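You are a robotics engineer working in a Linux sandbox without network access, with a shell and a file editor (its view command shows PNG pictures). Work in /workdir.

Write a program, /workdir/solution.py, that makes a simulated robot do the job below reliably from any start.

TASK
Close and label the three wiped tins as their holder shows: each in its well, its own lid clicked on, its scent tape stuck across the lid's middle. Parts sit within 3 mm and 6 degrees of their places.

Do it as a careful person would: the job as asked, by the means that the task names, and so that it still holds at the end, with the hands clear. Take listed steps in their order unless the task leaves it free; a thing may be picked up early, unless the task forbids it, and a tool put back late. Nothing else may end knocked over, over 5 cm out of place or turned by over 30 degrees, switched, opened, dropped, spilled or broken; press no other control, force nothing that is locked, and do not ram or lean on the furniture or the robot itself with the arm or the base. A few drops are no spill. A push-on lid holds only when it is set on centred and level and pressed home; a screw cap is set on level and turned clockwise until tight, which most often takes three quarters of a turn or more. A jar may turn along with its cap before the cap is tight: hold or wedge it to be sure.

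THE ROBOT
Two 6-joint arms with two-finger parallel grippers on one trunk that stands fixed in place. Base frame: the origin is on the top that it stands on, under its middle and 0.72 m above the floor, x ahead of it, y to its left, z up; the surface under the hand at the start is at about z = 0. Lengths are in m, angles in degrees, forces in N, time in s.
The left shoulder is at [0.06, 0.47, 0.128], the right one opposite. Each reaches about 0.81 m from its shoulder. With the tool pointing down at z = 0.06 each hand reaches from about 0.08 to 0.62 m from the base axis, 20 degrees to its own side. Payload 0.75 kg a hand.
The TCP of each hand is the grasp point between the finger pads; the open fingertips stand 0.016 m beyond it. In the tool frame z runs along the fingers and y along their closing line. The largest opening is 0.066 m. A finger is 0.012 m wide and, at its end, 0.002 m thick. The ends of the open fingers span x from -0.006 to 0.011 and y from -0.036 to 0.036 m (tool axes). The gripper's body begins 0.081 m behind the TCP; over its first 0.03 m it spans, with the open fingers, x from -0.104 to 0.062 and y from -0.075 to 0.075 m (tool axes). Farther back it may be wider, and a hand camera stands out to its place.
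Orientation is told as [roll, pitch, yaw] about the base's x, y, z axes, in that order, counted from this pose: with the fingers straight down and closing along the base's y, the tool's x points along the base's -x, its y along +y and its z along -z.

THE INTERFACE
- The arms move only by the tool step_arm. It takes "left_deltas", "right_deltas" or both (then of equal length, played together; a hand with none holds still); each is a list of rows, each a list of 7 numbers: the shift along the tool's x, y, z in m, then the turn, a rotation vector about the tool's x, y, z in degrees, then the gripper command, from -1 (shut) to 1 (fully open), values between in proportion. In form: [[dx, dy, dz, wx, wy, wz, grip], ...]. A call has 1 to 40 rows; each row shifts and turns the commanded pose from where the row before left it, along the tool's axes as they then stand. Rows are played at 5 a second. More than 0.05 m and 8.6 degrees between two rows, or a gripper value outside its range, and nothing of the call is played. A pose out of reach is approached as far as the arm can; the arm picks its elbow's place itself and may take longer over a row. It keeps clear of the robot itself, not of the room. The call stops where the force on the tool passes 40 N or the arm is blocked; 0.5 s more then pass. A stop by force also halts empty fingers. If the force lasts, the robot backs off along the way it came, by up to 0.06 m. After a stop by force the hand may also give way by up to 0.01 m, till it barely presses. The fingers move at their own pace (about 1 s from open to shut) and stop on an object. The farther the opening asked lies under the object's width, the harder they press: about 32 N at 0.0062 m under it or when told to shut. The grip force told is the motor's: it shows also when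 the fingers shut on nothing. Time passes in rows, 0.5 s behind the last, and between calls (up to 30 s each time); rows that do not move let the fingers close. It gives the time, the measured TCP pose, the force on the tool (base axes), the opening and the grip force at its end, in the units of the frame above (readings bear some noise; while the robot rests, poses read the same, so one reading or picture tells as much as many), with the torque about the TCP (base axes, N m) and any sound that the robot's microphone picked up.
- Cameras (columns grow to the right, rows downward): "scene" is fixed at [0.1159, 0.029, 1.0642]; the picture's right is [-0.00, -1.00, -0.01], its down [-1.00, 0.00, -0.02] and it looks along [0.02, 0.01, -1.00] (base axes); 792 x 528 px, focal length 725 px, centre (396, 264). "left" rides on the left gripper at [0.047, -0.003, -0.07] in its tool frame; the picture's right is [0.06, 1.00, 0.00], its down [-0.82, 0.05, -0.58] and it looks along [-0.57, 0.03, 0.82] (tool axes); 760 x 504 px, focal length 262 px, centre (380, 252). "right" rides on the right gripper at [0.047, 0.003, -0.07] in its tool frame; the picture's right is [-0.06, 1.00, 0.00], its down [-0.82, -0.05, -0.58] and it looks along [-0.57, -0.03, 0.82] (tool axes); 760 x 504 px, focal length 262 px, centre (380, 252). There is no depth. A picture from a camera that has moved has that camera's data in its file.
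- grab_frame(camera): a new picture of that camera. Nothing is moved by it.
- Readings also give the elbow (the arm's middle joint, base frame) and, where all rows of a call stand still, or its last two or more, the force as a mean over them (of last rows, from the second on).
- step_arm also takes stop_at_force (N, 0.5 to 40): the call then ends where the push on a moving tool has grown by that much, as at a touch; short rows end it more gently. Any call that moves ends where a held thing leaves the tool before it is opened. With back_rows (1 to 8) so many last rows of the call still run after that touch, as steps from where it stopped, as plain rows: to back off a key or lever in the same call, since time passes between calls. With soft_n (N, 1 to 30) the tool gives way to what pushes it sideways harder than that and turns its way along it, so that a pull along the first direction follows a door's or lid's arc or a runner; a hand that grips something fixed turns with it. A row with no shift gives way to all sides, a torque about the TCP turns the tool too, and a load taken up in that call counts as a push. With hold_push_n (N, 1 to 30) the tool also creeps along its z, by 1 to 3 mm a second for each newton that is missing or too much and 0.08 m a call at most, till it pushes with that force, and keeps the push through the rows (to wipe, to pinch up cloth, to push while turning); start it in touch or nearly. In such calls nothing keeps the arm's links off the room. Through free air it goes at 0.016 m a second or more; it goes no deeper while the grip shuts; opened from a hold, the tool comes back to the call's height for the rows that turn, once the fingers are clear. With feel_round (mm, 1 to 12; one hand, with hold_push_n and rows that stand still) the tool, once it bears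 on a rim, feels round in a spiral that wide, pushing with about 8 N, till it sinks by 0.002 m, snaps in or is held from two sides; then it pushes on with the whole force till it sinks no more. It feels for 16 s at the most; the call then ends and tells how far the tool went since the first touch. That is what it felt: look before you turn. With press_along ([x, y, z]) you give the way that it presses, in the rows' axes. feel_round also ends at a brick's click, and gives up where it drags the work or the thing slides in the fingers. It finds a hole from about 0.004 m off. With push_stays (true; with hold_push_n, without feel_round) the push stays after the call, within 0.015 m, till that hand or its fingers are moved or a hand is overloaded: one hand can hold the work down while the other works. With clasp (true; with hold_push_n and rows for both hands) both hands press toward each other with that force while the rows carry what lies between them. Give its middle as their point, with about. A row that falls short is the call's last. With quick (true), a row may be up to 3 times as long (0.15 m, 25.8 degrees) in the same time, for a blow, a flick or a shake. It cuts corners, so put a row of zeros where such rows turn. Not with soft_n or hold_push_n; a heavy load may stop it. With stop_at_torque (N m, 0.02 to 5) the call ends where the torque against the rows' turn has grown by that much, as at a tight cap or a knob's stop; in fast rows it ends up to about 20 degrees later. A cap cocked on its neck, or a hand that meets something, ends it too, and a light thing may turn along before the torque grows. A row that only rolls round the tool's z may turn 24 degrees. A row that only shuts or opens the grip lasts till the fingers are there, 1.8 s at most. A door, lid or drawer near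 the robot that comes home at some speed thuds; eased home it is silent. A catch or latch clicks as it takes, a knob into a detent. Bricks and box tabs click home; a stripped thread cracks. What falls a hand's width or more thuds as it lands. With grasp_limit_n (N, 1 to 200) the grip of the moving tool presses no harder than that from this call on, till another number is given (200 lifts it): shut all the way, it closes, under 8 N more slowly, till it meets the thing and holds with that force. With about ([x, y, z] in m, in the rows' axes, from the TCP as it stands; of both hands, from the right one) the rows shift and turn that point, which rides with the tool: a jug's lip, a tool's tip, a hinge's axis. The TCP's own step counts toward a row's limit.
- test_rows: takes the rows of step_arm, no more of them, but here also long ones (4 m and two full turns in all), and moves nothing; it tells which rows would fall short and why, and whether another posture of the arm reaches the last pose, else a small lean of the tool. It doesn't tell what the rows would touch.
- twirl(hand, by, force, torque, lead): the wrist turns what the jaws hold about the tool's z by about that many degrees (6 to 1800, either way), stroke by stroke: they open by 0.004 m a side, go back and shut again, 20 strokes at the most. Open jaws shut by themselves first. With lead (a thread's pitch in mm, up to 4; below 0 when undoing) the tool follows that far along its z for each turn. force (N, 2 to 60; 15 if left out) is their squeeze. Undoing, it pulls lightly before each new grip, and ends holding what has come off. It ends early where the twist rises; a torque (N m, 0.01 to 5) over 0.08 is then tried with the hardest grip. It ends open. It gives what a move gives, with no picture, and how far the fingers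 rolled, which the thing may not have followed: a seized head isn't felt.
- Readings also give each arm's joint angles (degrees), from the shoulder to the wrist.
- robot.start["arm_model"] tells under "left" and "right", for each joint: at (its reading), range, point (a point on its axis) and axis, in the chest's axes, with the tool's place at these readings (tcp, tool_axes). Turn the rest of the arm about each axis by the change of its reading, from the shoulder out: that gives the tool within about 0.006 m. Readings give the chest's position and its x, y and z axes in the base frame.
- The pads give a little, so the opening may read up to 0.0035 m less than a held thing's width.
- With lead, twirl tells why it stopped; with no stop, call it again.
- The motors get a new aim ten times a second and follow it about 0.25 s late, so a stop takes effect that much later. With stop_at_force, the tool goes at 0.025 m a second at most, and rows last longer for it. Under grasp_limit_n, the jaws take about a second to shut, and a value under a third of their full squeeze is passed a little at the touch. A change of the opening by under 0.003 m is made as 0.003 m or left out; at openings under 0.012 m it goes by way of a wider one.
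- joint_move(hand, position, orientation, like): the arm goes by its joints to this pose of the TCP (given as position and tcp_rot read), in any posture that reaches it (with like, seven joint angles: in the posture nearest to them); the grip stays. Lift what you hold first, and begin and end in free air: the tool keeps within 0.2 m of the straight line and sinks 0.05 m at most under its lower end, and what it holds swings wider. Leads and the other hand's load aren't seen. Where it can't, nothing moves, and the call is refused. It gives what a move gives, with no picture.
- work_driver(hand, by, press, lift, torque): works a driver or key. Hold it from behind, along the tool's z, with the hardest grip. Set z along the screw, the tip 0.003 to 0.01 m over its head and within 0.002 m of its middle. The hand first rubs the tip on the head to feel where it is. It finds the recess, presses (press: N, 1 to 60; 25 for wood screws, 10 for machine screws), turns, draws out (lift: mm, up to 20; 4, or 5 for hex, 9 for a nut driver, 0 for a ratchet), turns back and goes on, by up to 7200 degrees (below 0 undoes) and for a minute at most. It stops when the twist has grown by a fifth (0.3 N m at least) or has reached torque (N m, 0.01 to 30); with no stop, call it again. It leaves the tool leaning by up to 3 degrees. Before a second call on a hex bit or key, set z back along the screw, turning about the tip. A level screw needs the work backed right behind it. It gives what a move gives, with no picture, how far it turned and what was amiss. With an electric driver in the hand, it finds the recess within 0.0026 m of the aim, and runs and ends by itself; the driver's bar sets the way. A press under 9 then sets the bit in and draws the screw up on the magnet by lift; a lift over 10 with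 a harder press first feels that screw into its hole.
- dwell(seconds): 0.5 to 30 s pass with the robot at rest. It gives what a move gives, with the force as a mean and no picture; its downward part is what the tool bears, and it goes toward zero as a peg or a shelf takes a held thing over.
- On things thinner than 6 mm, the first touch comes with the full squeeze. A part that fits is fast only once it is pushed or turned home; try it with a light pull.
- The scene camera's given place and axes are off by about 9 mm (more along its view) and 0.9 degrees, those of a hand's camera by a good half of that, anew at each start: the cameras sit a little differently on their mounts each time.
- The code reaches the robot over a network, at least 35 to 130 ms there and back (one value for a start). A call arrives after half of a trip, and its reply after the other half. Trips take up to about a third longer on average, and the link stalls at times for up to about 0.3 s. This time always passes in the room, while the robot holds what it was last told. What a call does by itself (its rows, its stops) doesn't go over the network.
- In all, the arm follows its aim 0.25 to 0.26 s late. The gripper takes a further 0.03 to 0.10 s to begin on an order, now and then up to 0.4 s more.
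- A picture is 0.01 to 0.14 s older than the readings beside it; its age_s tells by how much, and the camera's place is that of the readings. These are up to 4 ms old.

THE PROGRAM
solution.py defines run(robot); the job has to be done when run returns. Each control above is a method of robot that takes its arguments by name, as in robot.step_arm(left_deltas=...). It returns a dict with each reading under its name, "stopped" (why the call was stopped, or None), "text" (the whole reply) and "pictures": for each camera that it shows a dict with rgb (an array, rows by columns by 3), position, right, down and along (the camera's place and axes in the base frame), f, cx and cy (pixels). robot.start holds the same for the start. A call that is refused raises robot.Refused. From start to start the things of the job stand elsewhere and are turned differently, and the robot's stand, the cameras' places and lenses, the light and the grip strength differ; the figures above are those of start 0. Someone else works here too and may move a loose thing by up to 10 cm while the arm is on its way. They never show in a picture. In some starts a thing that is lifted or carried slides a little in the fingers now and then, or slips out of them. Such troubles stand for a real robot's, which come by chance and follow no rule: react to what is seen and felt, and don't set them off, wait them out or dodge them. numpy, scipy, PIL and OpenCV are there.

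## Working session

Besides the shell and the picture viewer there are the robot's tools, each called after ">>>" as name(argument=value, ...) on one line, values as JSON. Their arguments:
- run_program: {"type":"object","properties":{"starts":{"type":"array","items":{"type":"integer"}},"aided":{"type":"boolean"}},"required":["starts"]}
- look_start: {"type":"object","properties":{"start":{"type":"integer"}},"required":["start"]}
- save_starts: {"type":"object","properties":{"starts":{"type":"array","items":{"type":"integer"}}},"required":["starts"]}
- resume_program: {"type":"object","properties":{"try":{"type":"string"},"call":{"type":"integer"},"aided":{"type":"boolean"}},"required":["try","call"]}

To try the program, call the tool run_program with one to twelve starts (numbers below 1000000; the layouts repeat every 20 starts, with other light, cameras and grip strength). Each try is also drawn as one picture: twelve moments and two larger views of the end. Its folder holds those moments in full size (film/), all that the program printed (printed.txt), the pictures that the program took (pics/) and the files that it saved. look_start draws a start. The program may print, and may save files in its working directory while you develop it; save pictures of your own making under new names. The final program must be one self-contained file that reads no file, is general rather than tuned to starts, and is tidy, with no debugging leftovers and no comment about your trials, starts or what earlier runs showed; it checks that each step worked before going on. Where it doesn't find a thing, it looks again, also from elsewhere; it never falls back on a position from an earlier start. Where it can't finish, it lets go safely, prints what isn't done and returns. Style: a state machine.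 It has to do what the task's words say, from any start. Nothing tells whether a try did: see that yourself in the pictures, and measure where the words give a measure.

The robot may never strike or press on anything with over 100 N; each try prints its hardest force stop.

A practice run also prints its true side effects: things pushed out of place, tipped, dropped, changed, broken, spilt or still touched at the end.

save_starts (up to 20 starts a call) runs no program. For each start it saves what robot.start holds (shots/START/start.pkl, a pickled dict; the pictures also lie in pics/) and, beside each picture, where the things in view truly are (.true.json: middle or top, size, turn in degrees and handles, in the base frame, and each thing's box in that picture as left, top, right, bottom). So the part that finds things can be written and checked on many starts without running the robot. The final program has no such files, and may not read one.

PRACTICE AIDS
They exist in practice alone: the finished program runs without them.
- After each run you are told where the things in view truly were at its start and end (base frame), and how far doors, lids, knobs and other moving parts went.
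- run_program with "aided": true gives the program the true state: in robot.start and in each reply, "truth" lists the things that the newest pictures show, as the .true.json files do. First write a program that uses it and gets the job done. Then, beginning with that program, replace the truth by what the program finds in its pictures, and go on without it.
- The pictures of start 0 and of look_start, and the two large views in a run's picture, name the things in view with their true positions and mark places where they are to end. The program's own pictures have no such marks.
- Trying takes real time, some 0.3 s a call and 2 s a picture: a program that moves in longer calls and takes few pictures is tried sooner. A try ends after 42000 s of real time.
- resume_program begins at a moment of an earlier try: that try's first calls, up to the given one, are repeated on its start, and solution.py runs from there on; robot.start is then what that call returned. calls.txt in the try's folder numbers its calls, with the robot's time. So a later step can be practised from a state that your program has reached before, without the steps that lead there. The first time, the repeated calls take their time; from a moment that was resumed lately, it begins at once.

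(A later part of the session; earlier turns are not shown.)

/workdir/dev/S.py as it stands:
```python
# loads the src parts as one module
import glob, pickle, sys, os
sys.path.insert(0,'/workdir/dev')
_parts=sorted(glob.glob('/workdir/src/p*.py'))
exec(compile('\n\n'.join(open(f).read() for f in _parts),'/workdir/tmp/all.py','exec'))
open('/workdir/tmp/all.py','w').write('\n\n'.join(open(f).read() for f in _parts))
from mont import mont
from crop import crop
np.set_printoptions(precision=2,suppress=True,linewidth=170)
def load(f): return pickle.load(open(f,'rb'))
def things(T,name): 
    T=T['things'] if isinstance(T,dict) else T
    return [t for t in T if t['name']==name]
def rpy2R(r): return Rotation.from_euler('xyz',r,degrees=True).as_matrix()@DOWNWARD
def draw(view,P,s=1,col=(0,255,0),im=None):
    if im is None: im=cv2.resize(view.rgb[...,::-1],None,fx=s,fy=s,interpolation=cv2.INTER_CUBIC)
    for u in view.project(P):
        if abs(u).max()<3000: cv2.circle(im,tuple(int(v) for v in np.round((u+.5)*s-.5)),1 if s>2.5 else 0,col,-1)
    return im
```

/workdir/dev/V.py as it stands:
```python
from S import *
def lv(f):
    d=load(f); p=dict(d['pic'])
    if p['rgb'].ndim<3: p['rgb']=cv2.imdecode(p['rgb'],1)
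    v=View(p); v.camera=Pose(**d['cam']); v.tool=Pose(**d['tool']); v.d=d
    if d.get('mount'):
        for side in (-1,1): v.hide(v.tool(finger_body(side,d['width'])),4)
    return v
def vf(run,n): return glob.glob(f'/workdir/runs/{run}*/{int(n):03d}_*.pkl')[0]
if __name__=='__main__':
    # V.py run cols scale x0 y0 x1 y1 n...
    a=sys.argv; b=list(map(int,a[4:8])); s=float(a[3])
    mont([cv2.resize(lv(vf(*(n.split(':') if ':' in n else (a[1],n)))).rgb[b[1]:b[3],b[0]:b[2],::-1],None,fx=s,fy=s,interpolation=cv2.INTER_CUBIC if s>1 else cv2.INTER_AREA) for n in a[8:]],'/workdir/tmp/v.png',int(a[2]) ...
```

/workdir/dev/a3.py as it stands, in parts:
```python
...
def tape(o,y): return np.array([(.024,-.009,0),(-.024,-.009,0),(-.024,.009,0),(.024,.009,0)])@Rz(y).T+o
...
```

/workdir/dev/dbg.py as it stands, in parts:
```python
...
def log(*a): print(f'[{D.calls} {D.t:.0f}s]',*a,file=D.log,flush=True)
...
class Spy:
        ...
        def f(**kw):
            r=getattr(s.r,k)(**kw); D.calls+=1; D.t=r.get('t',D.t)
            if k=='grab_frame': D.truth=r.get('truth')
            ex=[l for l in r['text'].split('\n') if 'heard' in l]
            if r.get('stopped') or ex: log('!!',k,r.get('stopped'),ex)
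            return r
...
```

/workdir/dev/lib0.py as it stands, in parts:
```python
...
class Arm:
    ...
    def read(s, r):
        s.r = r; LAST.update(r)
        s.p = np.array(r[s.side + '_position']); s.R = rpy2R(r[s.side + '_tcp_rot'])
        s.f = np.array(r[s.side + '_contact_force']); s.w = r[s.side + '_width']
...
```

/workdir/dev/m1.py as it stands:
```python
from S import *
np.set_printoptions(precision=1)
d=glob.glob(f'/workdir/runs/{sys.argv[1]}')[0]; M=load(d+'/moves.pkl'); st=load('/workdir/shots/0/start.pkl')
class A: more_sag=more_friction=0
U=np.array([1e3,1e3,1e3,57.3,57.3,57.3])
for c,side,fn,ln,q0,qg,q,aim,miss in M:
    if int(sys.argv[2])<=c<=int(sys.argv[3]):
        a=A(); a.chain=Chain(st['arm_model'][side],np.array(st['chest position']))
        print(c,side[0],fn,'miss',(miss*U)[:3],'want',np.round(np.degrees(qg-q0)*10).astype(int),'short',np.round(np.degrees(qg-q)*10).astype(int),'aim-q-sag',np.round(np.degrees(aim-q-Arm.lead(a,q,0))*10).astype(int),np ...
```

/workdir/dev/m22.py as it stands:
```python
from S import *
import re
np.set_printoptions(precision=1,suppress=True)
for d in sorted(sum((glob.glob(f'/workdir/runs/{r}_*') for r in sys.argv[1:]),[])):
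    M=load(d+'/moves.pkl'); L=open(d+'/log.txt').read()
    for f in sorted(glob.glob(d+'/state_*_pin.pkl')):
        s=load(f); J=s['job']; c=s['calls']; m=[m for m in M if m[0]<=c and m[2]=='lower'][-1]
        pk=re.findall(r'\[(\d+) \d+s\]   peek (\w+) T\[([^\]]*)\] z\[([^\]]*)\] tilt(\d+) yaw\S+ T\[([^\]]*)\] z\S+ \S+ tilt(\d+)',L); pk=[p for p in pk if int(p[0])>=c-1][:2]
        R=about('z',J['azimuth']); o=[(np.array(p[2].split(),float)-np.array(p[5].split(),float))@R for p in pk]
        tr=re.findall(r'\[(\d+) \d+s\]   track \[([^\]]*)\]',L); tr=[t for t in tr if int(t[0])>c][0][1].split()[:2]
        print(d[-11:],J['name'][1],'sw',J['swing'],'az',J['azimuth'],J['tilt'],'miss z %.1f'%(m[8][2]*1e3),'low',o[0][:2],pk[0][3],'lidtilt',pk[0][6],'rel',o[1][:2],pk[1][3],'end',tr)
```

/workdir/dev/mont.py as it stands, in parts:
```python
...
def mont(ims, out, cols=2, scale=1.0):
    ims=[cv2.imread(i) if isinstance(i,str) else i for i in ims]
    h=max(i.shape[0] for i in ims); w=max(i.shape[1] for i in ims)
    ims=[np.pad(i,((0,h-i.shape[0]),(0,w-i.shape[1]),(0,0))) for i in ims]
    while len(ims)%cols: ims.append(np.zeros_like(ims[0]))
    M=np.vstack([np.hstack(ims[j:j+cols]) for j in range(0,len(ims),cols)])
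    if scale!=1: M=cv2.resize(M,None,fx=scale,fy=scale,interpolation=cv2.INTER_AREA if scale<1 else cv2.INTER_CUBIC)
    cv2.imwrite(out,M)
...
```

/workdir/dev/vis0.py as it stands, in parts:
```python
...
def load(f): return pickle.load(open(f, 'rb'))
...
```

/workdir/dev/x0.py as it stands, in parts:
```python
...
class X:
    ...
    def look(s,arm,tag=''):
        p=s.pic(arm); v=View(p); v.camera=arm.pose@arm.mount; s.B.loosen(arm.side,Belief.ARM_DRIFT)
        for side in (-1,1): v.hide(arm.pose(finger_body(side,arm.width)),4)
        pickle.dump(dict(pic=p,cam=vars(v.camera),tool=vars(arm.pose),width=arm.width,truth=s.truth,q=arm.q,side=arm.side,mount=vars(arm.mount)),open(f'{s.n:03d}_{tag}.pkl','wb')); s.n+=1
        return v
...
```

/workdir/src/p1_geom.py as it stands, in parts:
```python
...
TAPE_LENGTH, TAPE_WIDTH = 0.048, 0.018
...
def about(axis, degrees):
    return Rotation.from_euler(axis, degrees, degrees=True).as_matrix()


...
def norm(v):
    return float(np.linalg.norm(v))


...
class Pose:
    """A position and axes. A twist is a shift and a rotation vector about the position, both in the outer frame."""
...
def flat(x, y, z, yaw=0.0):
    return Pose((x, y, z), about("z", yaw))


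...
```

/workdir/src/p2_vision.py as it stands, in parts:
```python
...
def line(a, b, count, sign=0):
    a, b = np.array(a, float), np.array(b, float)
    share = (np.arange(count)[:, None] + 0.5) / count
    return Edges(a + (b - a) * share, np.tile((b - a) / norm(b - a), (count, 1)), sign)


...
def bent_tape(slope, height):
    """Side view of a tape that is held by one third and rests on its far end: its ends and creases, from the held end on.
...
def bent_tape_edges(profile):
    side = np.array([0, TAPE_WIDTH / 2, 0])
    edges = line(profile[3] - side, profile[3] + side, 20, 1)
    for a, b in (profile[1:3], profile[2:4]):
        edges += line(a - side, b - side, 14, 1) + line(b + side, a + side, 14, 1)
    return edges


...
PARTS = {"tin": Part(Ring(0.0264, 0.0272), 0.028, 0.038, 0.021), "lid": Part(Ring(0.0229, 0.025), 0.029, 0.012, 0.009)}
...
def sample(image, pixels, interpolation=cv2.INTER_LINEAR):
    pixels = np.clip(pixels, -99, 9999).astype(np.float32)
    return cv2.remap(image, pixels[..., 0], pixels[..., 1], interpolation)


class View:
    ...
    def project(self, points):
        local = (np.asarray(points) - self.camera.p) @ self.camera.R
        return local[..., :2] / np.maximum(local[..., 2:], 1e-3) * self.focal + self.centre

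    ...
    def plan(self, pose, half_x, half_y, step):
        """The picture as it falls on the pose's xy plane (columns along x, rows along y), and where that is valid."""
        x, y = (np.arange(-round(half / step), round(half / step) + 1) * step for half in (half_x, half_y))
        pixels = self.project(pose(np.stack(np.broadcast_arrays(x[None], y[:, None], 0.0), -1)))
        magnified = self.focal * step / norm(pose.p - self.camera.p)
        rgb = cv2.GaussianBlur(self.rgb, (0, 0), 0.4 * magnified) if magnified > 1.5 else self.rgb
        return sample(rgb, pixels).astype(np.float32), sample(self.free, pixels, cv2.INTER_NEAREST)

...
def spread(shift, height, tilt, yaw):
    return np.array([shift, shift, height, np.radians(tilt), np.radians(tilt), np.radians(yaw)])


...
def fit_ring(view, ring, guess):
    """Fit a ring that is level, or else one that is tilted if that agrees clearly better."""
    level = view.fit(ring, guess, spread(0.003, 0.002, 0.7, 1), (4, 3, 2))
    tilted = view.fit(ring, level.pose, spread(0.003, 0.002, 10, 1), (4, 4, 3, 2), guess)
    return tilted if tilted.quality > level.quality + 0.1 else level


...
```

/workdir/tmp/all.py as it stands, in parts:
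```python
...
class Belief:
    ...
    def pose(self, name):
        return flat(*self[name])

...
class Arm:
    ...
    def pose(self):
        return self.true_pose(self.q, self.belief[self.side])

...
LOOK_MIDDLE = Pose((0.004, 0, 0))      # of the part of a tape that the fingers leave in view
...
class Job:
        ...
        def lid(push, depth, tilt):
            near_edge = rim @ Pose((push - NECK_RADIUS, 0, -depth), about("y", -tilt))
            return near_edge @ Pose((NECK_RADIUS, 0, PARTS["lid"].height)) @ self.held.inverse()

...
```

```bash
cd /workdir/dev && python3 m22.py 035 037 2>&1 | tail -45; python3 V.py 037_start10 3 1.4 230 60 580 380 99 100 101; python3 m1.py 037_start10 452 478
```

```text
035_start10 0 sw 0 az 30 45 miss z -2.5 low [ 0.9 -0.5] 0.05, 0.062 lidtilt 0 rel [0. 0.] 0.05, 0.05 end ['-0.2', '-0.1']
035_start10 2 sw 0 az 90 45 miss z -5.9 low [2. 1.] 0.05, 0.07 lidtilt 0 rel [-1.  1.] 0.05, 0.052 end ['-0.9', '1.6']
035_start12 0 sw 0 az 90 52 miss z -1.0 low [4. 0.] 0.05, 0.063 lidtilt 0 rel [1. 0.] 0.05, 0.05 end ['0.7', '0.4']
035_start12 1 sw 0 az 45 52 miss z -1.4 low [ 2.8 -0. ] 0.05, 0.063 lidtilt 1 rel [0. 0.] 0.05, 0.05 end ['0.3', '-0.2']
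035_start12 2 sw 0 az 45 45 miss z -1.8 low [ 2.8 -0. ] 0.05, 0.062 lidtilt 0 rel [0. 0.] 0.05, 0.05 end ['0.5', '0.3']
/035_start5 0 sw 0 az 60 40 miss z -2.4 low [ 1.9 -1.2] 0.05, 0.061 lidtilt 1 rel [ 0.5 -0.9] 0.05, 0.05 end ['0.5', '-0.7']
/035_start5 1 sw 0 az 60 45 miss z -1.1 low [1.7 1. ] 0.05, 0.062 lidtilt 1 rel [-0.5  0.9] 0.05, 0.05 end ['-0.4', '0.2']
/035_start5 2 sw 0 az 45 45 miss z -1.6 low [2.1 0.7] 0.051, 0.063 lidtilt 2 rel [0.7 0.7] 0.05, 0.05 end ['0.', '1.1']
/035_start6 0 sw 0 az 75 45 miss z -1.9 low [ 2.4 -1.4] 0.05, 0.062 lidtilt 0 rel [ 0.3 -1. ] 0.05, 0.05 end ['0.2', '-0.9']
/035_start6 1 sw 15 az 90 52 miss z -1.4 low [ 3. -1.] 0.05, 0.064 lidtilt 1 rel [0. 0.] 0.05, 0.05 end ['-0.4', '-0.2']
/035_start8 0 sw 0 az 90 52 miss z -1.1 low [ 2. -1.] 0.05, 0.063 lidtilt 0 rel [-1. -1.] 0.05, 0.051 end ['-0.4', '-0.8']
/035_start8 1 sw 0 az 90 45 miss z -1.0 low [4. 0.] 0.05, 0.062 lidtilt 0 rel [1. 0.] 0.05, 0.05 end ['0.8', '-0.6']
/035_start8 2 sw 0 az 60 52 miss z -1.1 low [ 3.6 -0.2] 0.05, 0.063 lidtilt 1 rel [0.9 0.5] 0.05, 0.05 end ['0.2', '0.']
/035_start9 0 sw 0 az 90 45 miss z -1.6 low [ 3. -1.] 0.05, 0.062 lidtilt 1 rel [0. 0.] 0.05, 0.05 end ['0.3', '0.1']
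/035_start9 1 sw 0 az 45 52 miss z -2.3 low [ 3.5 -0.7] 0.05, 0.064 lidtilt 1 rel [ 0.7 -0.7] 0.05, 0.05 end ['0.5', '-0.9']
/035_start9 2 sw 0 az 90 52 miss z -1.0 low [4. 0.] 0.05, 0.063 lidtilt 1 rel [0. 0.] 0.05, 0.05 end ['0.4', '-0.3']
037_start10 0 sw 0 az 30 45 miss z -3.8 low [ 2.2 -0.1] 0.05, 0.062 lidtilt 0 rel [0. 0.] 0.05, 0.05 end ['0.3', '-0.']
037_start10 1 sw 15 az 75 52 miss z -1.5 low [2.9 0.8] 0.05, 0.063 lidtilt 1 rel [0.7 1.2] 0.05, 0.05 end ['0.6', '1.']
037_start10 2 sw 0 az 90 45 miss z -1.4 low [0. 0.] 0.05, 0.063 lidtilt 1 rel [-2.  1.] 0.05, 0.05 end ['-3.', '0.6']
037_start11 0 sw 0 az 90 45 miss z -0.8 low [3. 1.] 0.05, 0.063 lidtilt 0 rel [1. 1.] 0.05, 0.05 end ['0.8', '0.4']
037_start11 1 sw 0 az 90 45 miss z -1.5 low [2. 1.] 0.05, 0.062 lidtilt 0 rel [0. 0.] 0.05, 0.05 end ['0.', '0.6']
037_start11 2 sw 0 az 60 52 miss z -2.2 low [ 3.6 -0.2] 0.05, 0.063 lidtilt 0 rel [0. 0.] 0.05, 0.05 end ['-0.1', '-0.7']
037_start13 0 sw 0 az 90 52 miss z -1.9 low [3. 0.] 0.051, 0.065 lidtilt 3 rel [1. 0.] 0.05, 0.05 end ['0.5', '-0.2']
037_start13 1 sw 0 az 90 52 miss z -0.5 low [3. 0.] 0.05, 0.064 lidtilt 0 rel [0. 0.] 0.05, 0.05 end ['-0.3', '0.2']
037_start13 2 sw 0 az 90 52 miss z -1.1 low [2. 0.] 0.05, 0.064 lidtilt 0 rel [-1. -0.] 0.05, 0.05 end ['-0.6', '-0.']
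037_start17 0 sw 0 az 90 45 miss z -0.5 low [4. 0.] 0.05, 0.062 lidtilt 0 rel [1. 0.] 0.05, 0.05 end ['1.', '0.5']
037_start17 1 sw 15 az 90 52 miss z -1.5 low [2. 0.] 0.05, 0.064 lidtilt 1 rel [0. 0.] 0.05, 0.05 end ['-0.5', '0.1']
037_start17 2 sw 0 az 90 45 miss z -2.2 low [1. 0.] 0.05, 0.064 lidtilt 0 rel [-1. -0.] 0.05, 0.052 end ['-0.5', '-0.']
037_start18 0 sw 0 az 75 40 miss z -1.7 low [ 2.2 -0.4] 0.05, 0.061 lidtilt 1 rel [ 0.3 -1. ] 0.05, 0.05 end ['0.7', '0.']
037_start18 1 sw 15 az 75 45 miss z -2.5 low [3.9 1. ] 0.05, 0.062 lidtilt 0 rel [0.7 1.2] 0.05, 0.05 end ['0.6', '0.7']
037_start18 2 sw 30 az 90 45 miss z -10.6 low [ 1. -1.] 0.051, 0.071 lidtilt 1 rel [-2. -1.] 0.05, 0.055 end ['-1.5', '-0.6']
/037_start6 0 sw 0 az 75 45 miss z -0.7 low [2.9 0.8] 0.05, 0.061 lidtilt 0 rel [0.7 1.2] 0.05, 0.05 end ['1.', '0.4']
/037_start6 1 sw 15 az 90 52 miss z -0.9 low [3. 0.] 0.05, 0.064 lidtilt 1 rel [-0.  1.] 0.05, 0.05 end ['0.', '0.5']
/037_start6 2 sw 30 az 90 45 miss z -0.1 low [2. 0.] 0.05, 0.062 lidtilt 0 rel [0. 0.] 0.05, 0.05 end ['-0.1', '-0.1']
453 r lower miss [ 1.5  0.  -0.1] want [  1   1   5  14  -4 -13] short [-1  1 -1 -6  0  8] aim-q-sag [-1  1  2  6  0 -4] [  76   17  110   47   11 -144]
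455 r lower miss [ 0.2 -0.6 -0.1] want [ -3   3   3  25  -2 -27] short [  0  -1   2  11  -2 -15] aim-q-sag [ -4  10   5  20  -2 -23] [  75   17  110   48   11 -145]
456 r lower miss [ 0.8 -0.6 -1.4] want [ -1   5   6  41  -7 -42] short [  0   1  -1 -23  -1  26] aim-q-sag [ -3  12   3 -11  -1  13] [  75   18  111   54   10 -152]
459 l pin miss [-0.8 -0.4  1.3] want [ 15  84  -3  56 -80 -51] short [ 2 -3  3  1 -6  1] aim-q-sag [ 3  8 -4  2 -5 -1] [ 69   2 126  25  24  51]
460 l pin miss [ 0.3 -0.8  2.3] want [  2   2   6  10 -13  -9] short [ 0 -3  0  0 -2  2] aim-q-sag [1 8 3 1 0 0] [ 69   2 126  26  23  50]
461 l pin miss [ 0.1  0.6 -6. ] want [  0  13   9  31 -23 -31] short [ 1  8  1  0 -4 -1] aim-q-sag [-1 19  4  1 -3 -4] [ 69   3 127  30  21  47]
462 r release miss [-0.9  0.1  1.2] want [  2   1 -12 -42   6  44] short [  0  -2   1  14   0 -13] aim-q-sag [  0   9  -3  16   3 -14] [  75   18  110   49   11 -147]
463 r release miss [-1.3  0.1  0.9] want [ -10  -38   59  107   -6 -114] short [ 1 -1 -1 -4  3  5] aim-q-sag [ -3 -11   3   8   2  -7] [  74   14  116   60   10 -159]
464 r release miss [-1.   0.6 -0.5] want [  -9  -87    8 -216   58  217] short [ 3  1  1 -3 -4  2] aim-q-sag [-1 -8  5 -1 -1  1] [  73    5  116   39   16 -138]
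466 l rub miss [-0.8 -1.9 -0.7] want [ -1 -12  -9 -37  22  38] short [ 4  3 -1 -1 -6  7] aim-q-sag [ 1 -8 -7 -3  0 10] [ 68   1 126  26  24  50]
467 l rub miss [-0.3 -0.9  0.5] want [ 10  20 -19  -8  -8  19] short [ 2 -1  2  2 -7  0] aim-q-sag [ 3 10 -5  0 -5  3] [ 69   4 124  25  24  52]
468 l rub miss [ 0.6 -0.7  0. ] want [ 2 -1  2  2 -7  0] short [ 0  1 -1  0  0  1] aim-q-sag [ 0 -9 -8 -2  6  4] [ 69   3 125  25  23  52]
469 l rub miss [ 0.3 -0.   1.9] want [  5  13 -17  -9   1  15] short [ 0 -3  2  0 -3  2] aim-q-sag [ 1  8 -5 -2  3  5] [ 70   5 123  24  24  53]
470 l rub miss [ 0.8 -1.5  0.5] want [ 0 -3  2  0 -3  2] short [  2   1  -2 -10  -4  14] aim-q-sag [  1 -10  -9 -12   2  17] [ 70   5 123  25  24  52]
471 l rub miss [ 0.7 -1.4  2.3] want [  7  13 -18 -19  -2  27] short [-1 -1 -3  2  1 -3] aim-q-sag [  0  10 -10   0   3   0] [ 71   6 121  23  23  55]
472 l rub miss [-1.2 -0.5  1. ] want [-1 -1 -3  2  1 -3] short [ 3 -2  0 -6 -1  7] aim-q-sag [  0 -12  -7  -8   5  10] [ 70   6 121  24  24  54]
473 l rub miss [-0.8 -1.6  1.7] want [-19 -51  66  32  -7 -49] short [ 3 -1 -3 -7  1 11] aim-q-sag [  0 -11   0  -6   3   9] [ 68   1 128  28  23  48]
474 l rub miss [1.7 0.4 0. ] want [ 3 -1 -3 -7  1 11] short [-1 -1  2 -2 -6  2] aim-q-sag [  0 -11  -4  -4   0   4] [ 68   1 128  27  24  49]
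475 l rub miss [ 0.3 -0.4  0.6] want [ -6 -12  16   6  -6 -11] short [ 1 -1  1 -3 -4  4] aim-q-sag [ -2 -11   4  -2  -3   2] [ 68   0 129  28  23  47]
476 l rub miss [0.1 0.3 1.6] want [ 1 -1  1 -3 -4  4] short [ 2 -4  3 -4 -5  9] aim-q-sag [  2 -14  -4  -6   2  12] [ 68   0 129  28  23  47]
477 l rise miss [0.3 0.5 0. ] want [  0 -11  -7 -20  16  22] short [ 0 -2  3  0 -4  0] aim-q-sag [ -1 -11  -4  -2   2   3] [ 68  -1 128  26  25  49]
478 l travel miss [-1.2  0.9  0.3] want [ -6 -65 -14 -62  66  70] short [ 3 -3  3 -5 -3  6] aim-q-sag [  0 -13  -4  -7   3   9] [ 67  -7 126  21  32  55]
```

View /workdir/tmp/v.png

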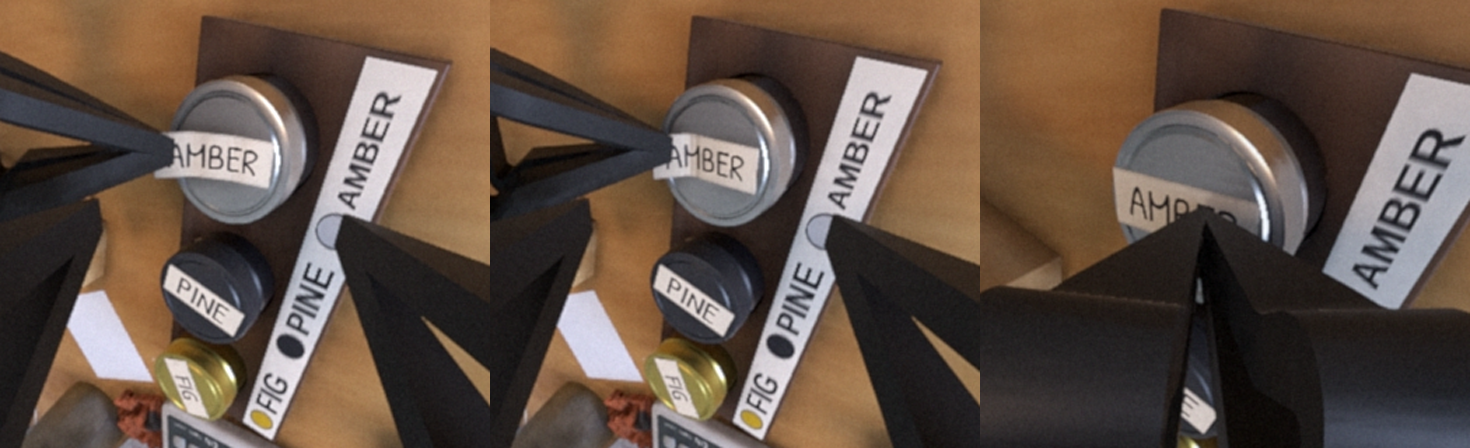

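```bash
cd /workdir/dev && cat m23.py; cat > m24.py <<'E'
# plan views on the lid plane: m24.py RUN number az n...
from V import *
run,num,az=sys.argv[1],int(sys.argv[2]),float(sys.argv[3]); ims=[]
for n in sys.argv[4:]:
    v=lv(vf(run,n)); lid=Pose(v.d['belief']['lid',num][:3]); f=fit_ring(v,PARTS['lid'].ring,lid)
    print(n,(f.pose.p-lid.p)*1e3,f.quality)
    im=v.plan(flat(*lid.p,az),.04,.035,.0002)[0][::-1,:,::-1].clip(0,255).astype(np.uint8).copy()
    for x in (-24,0,24): cv2.line(im,(200+5*x,0),(200+5*x,100),(0,255,0),1); cv2.line(im,(200+5*x,250),(200+5*x,350),(0,255,0),1)
    ims.append(im)
mont(ims,'/workdir/tmp/v.png',4)
E
python3 m24.py 037_start10 2 90 95 96 97 98 99 100 101 102
```

```text
from V import *
import re
np.set_printoptions(precision=1,suppress=True); E=[]
for d in sorted(sum((glob.glob(f'/workdir/runs/{r}_*') for r in sys.argv[1:]),[])):
    L=open(d+'/log.txt').read()
    for f in sorted(glob.glob(d+'/state_*_pin.pkl')):
        s=load(f); J=s['job']; c=s['calls']; v=lv(vf(d.split('/')[-1]+'/../'+d.split('/')[-1],s['n']-1)) if 0 else lv(glob.glob(d+'/%03d_*.pkl'%(s['n']-1))[0])
        mid=v.d['belief']['lid',J['name'][1]][:3]; tape=Pose(**v.d['other'])@Pose(**J['held'][1])@Pose((-TAPE_LENGTH/6,0,0))
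        h=max(tape.p[2]-mid[2],0); prof=bent_tape(tape.tilt,h); laid=flat(*tape.p[:2],mid[2],tape.yaw)@Pose((-prof[1,0],0,0))
        fit=v.fit(bent_tape_edges(prof),laid,spread(0.002,0.0003,0.3,3),(6,4,3,2)); R=about('z',J['azimuth'])
        fr=fit_ring(v,PARTS['lid'].ring,Pose(mid))
        tr=re.findall(r'\[(\d+) \d+s\]   track \[([^\]]*)\]',L); tr=np.array([t for t in tr if int(t[0])>c][0][1].split()[:2],float)
        a=((fit.pose.p-mid)@R*1e3)[:2]; b=((fit.pose.p-fr.pose.p)@R*1e3)[:2]; E.append(np.r_[a-tr,b-tr])
        print(d[-11:],J['name'][1],'h %.1f'%(h*1e3),'guess',((laid.p-mid)@R*1e3)[:2],'seen',a,'q %.2f'%fit.quality,'vs ring',b,'q %.2f'%fr.quality,'end',tr)
print(np.mean(E,0),np.std(E,0))
95 [-0.66  1.9   1.99] 0.5447247501666063
96 [-0.63  1.76  1.71] 0.5645047546708352
97 [-0.47  1.37  1.58] 0.5700177498179729
98 [-0.16 -0.49  0.1 ] 0.6232759423669519
99 [-0.53  1.24  1.56] 0.6009219951138356
100 [0.88 0.99 1.55] 0.5682240183190981
101 [ 0.25 -0.94  0.06] 0.58297082866976
102 [ 0.02 -0.32  0.21] 0.5261321395908948
```

View /workdir/tmp/v.png

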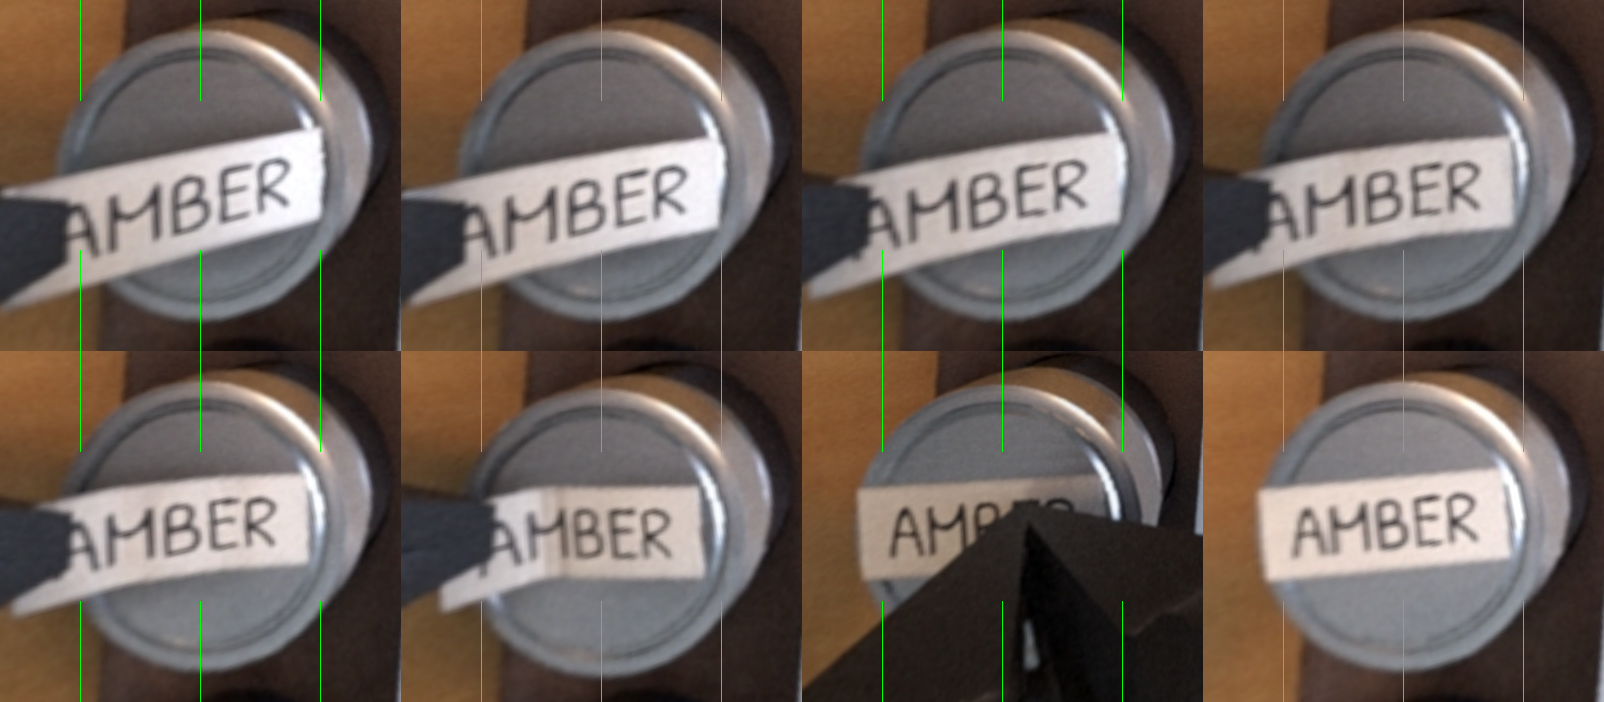

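```bash
cd /workdir/dev && cat > m25.py <<'E'
# look-based against edge-based place of the bent tape
from V import *
import re
np.set_printoptions(precision=1,suppress=True); E=[]
def by_look(view,look,profile,laid):
    s,y=np.meshgrid(np.arange(-38,39)*.0005+LOOK_MIDDLE.p[0],np.arange(-16,17)*.0005)
    k=s[0]>-.006; s,y,look=s[:,k],y[:,k],look[:,k,0]
    knots=np.linspace(-.024,.024,4)
    P=np.stack([np.interp(s,knots,profile[:,0]),y,np.interp(s,knots,profile[:,2])],-1).reshape(-1,3)
    r=np.arange(-.005,.0051,.00025); sh=np.stack(np.meshgrid(r,r,0),-1).reshape(-1,1,3)
    seen=sample(np.log(view.rgb.astype(np.float32)+12).mean(2),view.project(laid(P+sh)))
    t=cv2.GaussianBlur(look,(0,0),1).ravel(); t=t-t.mean(); seen=seen-seen.mean(1,keepdims=True)
    sc=seen@t/np.linalg.norm(seen,axis=1)/norm(t); return laid@Pose(sh[sc.argmax(),0]),sc.max()
for d in sorted(sum((glob.glob(f'/workdir/runs/{r}_*') for r in sys.argv[1:]),[])):
    L=open(d+'/log.txt').read()
    for f in sorted(glob.glob(d+'/state_*_lower.pkl')):
        s=load(f); J=s['job']; c=s['calls']; out=''; R=about('z',J['azimuth'])
        for n in range(s['n'],s['n']+5):
            g=glob.glob(d+'/%03d_lower.pkl'%n)
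            if not g: continue
            v=lv(g[0]); mid=v.d['belief']['lid',J['name'][1]][:3]; tape=Pose(**v.d['other'])@Pose(**v.d['held'])@Pose((-TAPE_LENGTH/6,0,0))
            h=max(tape.p[2]-mid[2],0); prof=bent_tape(tape.tilt,h); laid=flat(*tape.p[:2],mid[2],tape.yaw)@Pose((-prof[1,0],0,0))
            fit=v.fit(bent_tape_edges(prof),laid,spread(0.002,0.0003,0.3,3),(6,4,3,2))
            lk,sc=by_look(v,s['scene']['tape_looks'][J['name']],prof,laid)
            e=((lk.p-fit.pose.p)@R*1e3)[:2]; out+=f' {e[0]:4.1f},{e[1]:4.1f} ({sc:.2f})'; E.append(e)
        tr=re.findall(r'\[(\d+) \d+s\]   track \[([^\]]*)\]',L); tr=np.array([t for t in tr if int(t[0])>c][0][1].split()[:2],float)
        print(d[-11:],J['name'][1],out,'end',tr)
print(np.mean(E,0),np.std(E,0))
E
time python3 m25.py 035 037
```

```text
035_start10 0  -0.7,-0.5 (0.94) -0.4,-0.1 (0.96) -0.2, 0.1 (0.96) -0.1, 0.1 (0.96) -0.1, 0.1 (0.95) end [-0.2 -0.1]
035_start10 2  -1.6, 0.4 (0.71) -2.8, 0.1 (0.64) -2.1,-0.1 (0.54) -1.4,-0.2 (0.48) -1.8, 0.5 (0.37) end [-0.9  1.6]
035_start12 0  -0.2,-0.2 (0.94) -0.2,-0.2 (0.94) -0.1, 0.1 (0.94)  0.1,-0.0 (0.94) -0.0, 0.0 (0.94) end [0.7 0.4]
035_start12 1   0.0, 0.1 (0.94)  0.0, 0.1 (0.94) -0.0,-0.0 (0.95) -0.2, 0.0 (0.95) -0.5,-0.0 (0.94) end [ 0.3 -0.2]
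035_start12 2  -0.1,-0.6 (0.83) -0.0, 0.0 (0.91)  0.0,-0.1 (0.92) -0.1,-0.1 (0.92)  0.1,-0.1 (0.92) end [0.5 0.3]
/035_start5 0  -0.3,-0.3 (0.92) -0.0,-0.2 (0.92)  0.1,-0.0 (0.92)  0.1,-0.1 (0.93)  0.3,-0.1 (0.92) end [ 0.5 -0.7]
/035_start5 1   0.1, 0.1 (0.91)  0.2,-0.1 (0.91)  0.1,-0.3 (0.91)  0.2,-0.0 (0.91) -0.0,-0.3 (0.91) end [-0.4  0.2]
/035_start5 2   0.5,-0.1 (0.85)  0.3,-0.1 (0.84)  0.6,-0.1 (0.85)  0.6,-0.1 (0.84)  0.4,-0.0 (0.85) end [0.  1.1]
/035_start6 0  -0.1,-0.0 (0.95) -0.3,-0.1 (0.95) -0.3, 0.1 (0.95) -0.1, 0.0 (0.95) -0.1,-0.0 (0.94) end [ 0.2 -0.9]
/035_start6 1  -0.1, 0.4 (0.94) -0.2, 0.4 (0.94) -0.1, 0.5 (0.94) -0.2, 0.5 (0.94)  0.0, 0.5 (0.93) end [-0.4 -0.2]
/035_start8 0  -0.4,-0.3 (0.93) -0.6,-0.2 (0.93) -0.2,-0.1 (0.93) -0.2,-0.0 (0.93) -0.9,-0.1 (0.93) end [-0.4 -0.8]
/035_start8 1   0.1, 0.2 (0.92) -0.1, 0.0 (0.92) -0.1,-0.1 (0.92)  0.0, 0.0 (0.92) -0.2, 0.1 (0.92) end [ 0.8 -0.6]
/035_start8 2  -0.1,-0.6 (0.83) -0.1,-0.3 (0.87) -0.1,-0.1 (0.88)  0.2,-0.0 (0.87) -0.1, 0.1 (0.87) end [0.2 0. ]
/035_start9 0  -0.4,-0.2 (0.95) -0.6,-0.1 (0.96) -0.5,-0.1 (0.96) -0.4,-0.1 (0.96) -0.2,-0.1 (0.95) end [0.3 0.1]
/035_start9 1  -0.3,-0.3 (0.91) -0.2, 0.2 (0.93) -0.1,-0.0 (0.91) -0.1, 0.0 (0.92)  0.2,-0.1 (0.91) end [ 0.5 -0.9]
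/035_start9 2   0.1, 0.1 (0.93) -0.7,-0.0 (0.93) -0.8,-0.0 (0.93) -0.3, 0.1 (0.93) -0.0, 0.2 (0.92) end [ 0.4 -0.3]
037_start10 0  -0.7,-0.5 (0.92) -0.4,-0.1 (0.96)  0.0,-0.0 (0.95)  0.2,-0.0 (0.95) -0.1,-0.0 (0.95) end [ 0.3 -0. ]
037_start10 1  -0.5,-0.2 (0.96) -0.2, 0.3 (0.96) -0.2, 0.2 (0.96) -0.4, 0.2 (0.96) -0.5,-0.0 (0.95) end [0.6 1. ]
037_start10 2  -0.1, 0.2 (0.89) -0.7,-0.0 (0.92) -0.9, 0.2 (0.92) -2.6,-0.2 (0.94) -3.0,-0.2 (0.94) end [-3.   0.6]
037_start11 0  -0.2, 0.0 (0.94) -0.2, 0.1 (0.95) -0.4,-0.1 (0.96) -0.3,-0.0 (0.95) -0.5,-0.2 (0.96) end [0.8 0.4]
037_start11 1  -0.4, 0.5 (0.95) -0.3, 0.3 (0.93) -0.2, 0.1 (0.93) -0.2, 0.2 (0.94) -0.2, 0.2 (0.94) end [0.  0.6]
037_start11 2   0.2, 0.1 (0.93)  0.2, 0.1 (0.94)  0.3, 0.2 (0.93)  0.5, 0.3 (0.92)  0.1, 0.0 (0.92) end [-0.1 -0.7]
037_start13 0  -0.5,-0.2 (0.94) -0.2,-0.1 (0.95) -0.3, 0.0 (0.94) -0.2, 0.1 (0.94) -0.4,-0.1 (0.93) end [ 0.5 -0.2]
037_start13 1  -0.2,-0.1 (0.91) -0.4,-0.0 (0.92) -0.3, 0.0 (0.92) -0.3,-0.0 (0.93) -0.3, 0.0 (0.92) end [-0.3  0.2]
037_start13 2  -0.0, 0.2 (0.89) -0.0, 0.0 (0.91)  0.0,-0.0 (0.90) -0.7, 0.1 (0.90) -1.2,-0.0 (0.91) end [-0.6 -0. ]
037_start17 0  -0.5, 0.1 (0.94) -0.3,-0.2 (0.93) -0.2, 0.0 (0.93) -0.2,-0.1 (0.92) -0.0, 0.1 (0.93) end [1.  0.5]
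037_start17 1   0.1,-0.2 (0.90)  0.1, 0.1 (0.90) -0.2, 0.1 (0.91) -0.0, 0.1 (0.91) -0.1, 0.2 (0.91) end [-0.5  0.1]
037_start17 2   0.3, 0.3 (0.88)  0.1, 0.2 (0.87) -0.1, 0.0 (0.86) -0.0, 0.3 (0.86) -0.2, 0.1 (0.85) end [-0.5 -0. ]
037_start18 0  -0.3,-0.1 (0.97)  0.0, 0.1 (0.97)  0.0, 0.0 (0.97)  0.1,-0.1 (0.97)  0.1, 0.1 (0.97) end [0.7 0. ]
037_start18 1  -0.6, 0.2 (0.96) -0.3, 0.0 (0.96)  0.1, 0.3 (0.96)  0.1, 0.2 (0.96)  0.1, 0.3 (0.95) end [0.6 0.7]
037_start18 2  -1.1,-0.3 (0.93) -1.5,-0.3 (0.94) -1.8,-0.0 (0.95) -1.6,-0.1 (0.96) -1.2,-0.0 (0.95) end [-1.5 -0.6]
/037_start6 0  -0.0, 0.1 (0.94) -0.2,-0.1 (0.95) -0.0, 0.1 (0.95) -0.0, 0.1 (0.95)  0.0, 0.1 (0.95) end [1.  0.4]
/037_start6 1  -0.0, 0.5 (0.94) -0.2, 0.4 (0.95) -0.3, 0.4 (0.95) -0.3, 0.3 (0.95) -0.3, 0.5 (0.94) end [0.  0.5]
/037_start6 2   0.3, 0.6 (0.92) -0.1, 0.3 (0.93) -0.0, 0.3 (0.92) -0.1, 0.3 (0.92) -0.3, 0.4 (0.91) end [-0.1 -0.1]
[-0.3  0. ] [0.5 0.2]
real	0m55.000s
user	0m59.299s
sys	0m14.260s
```

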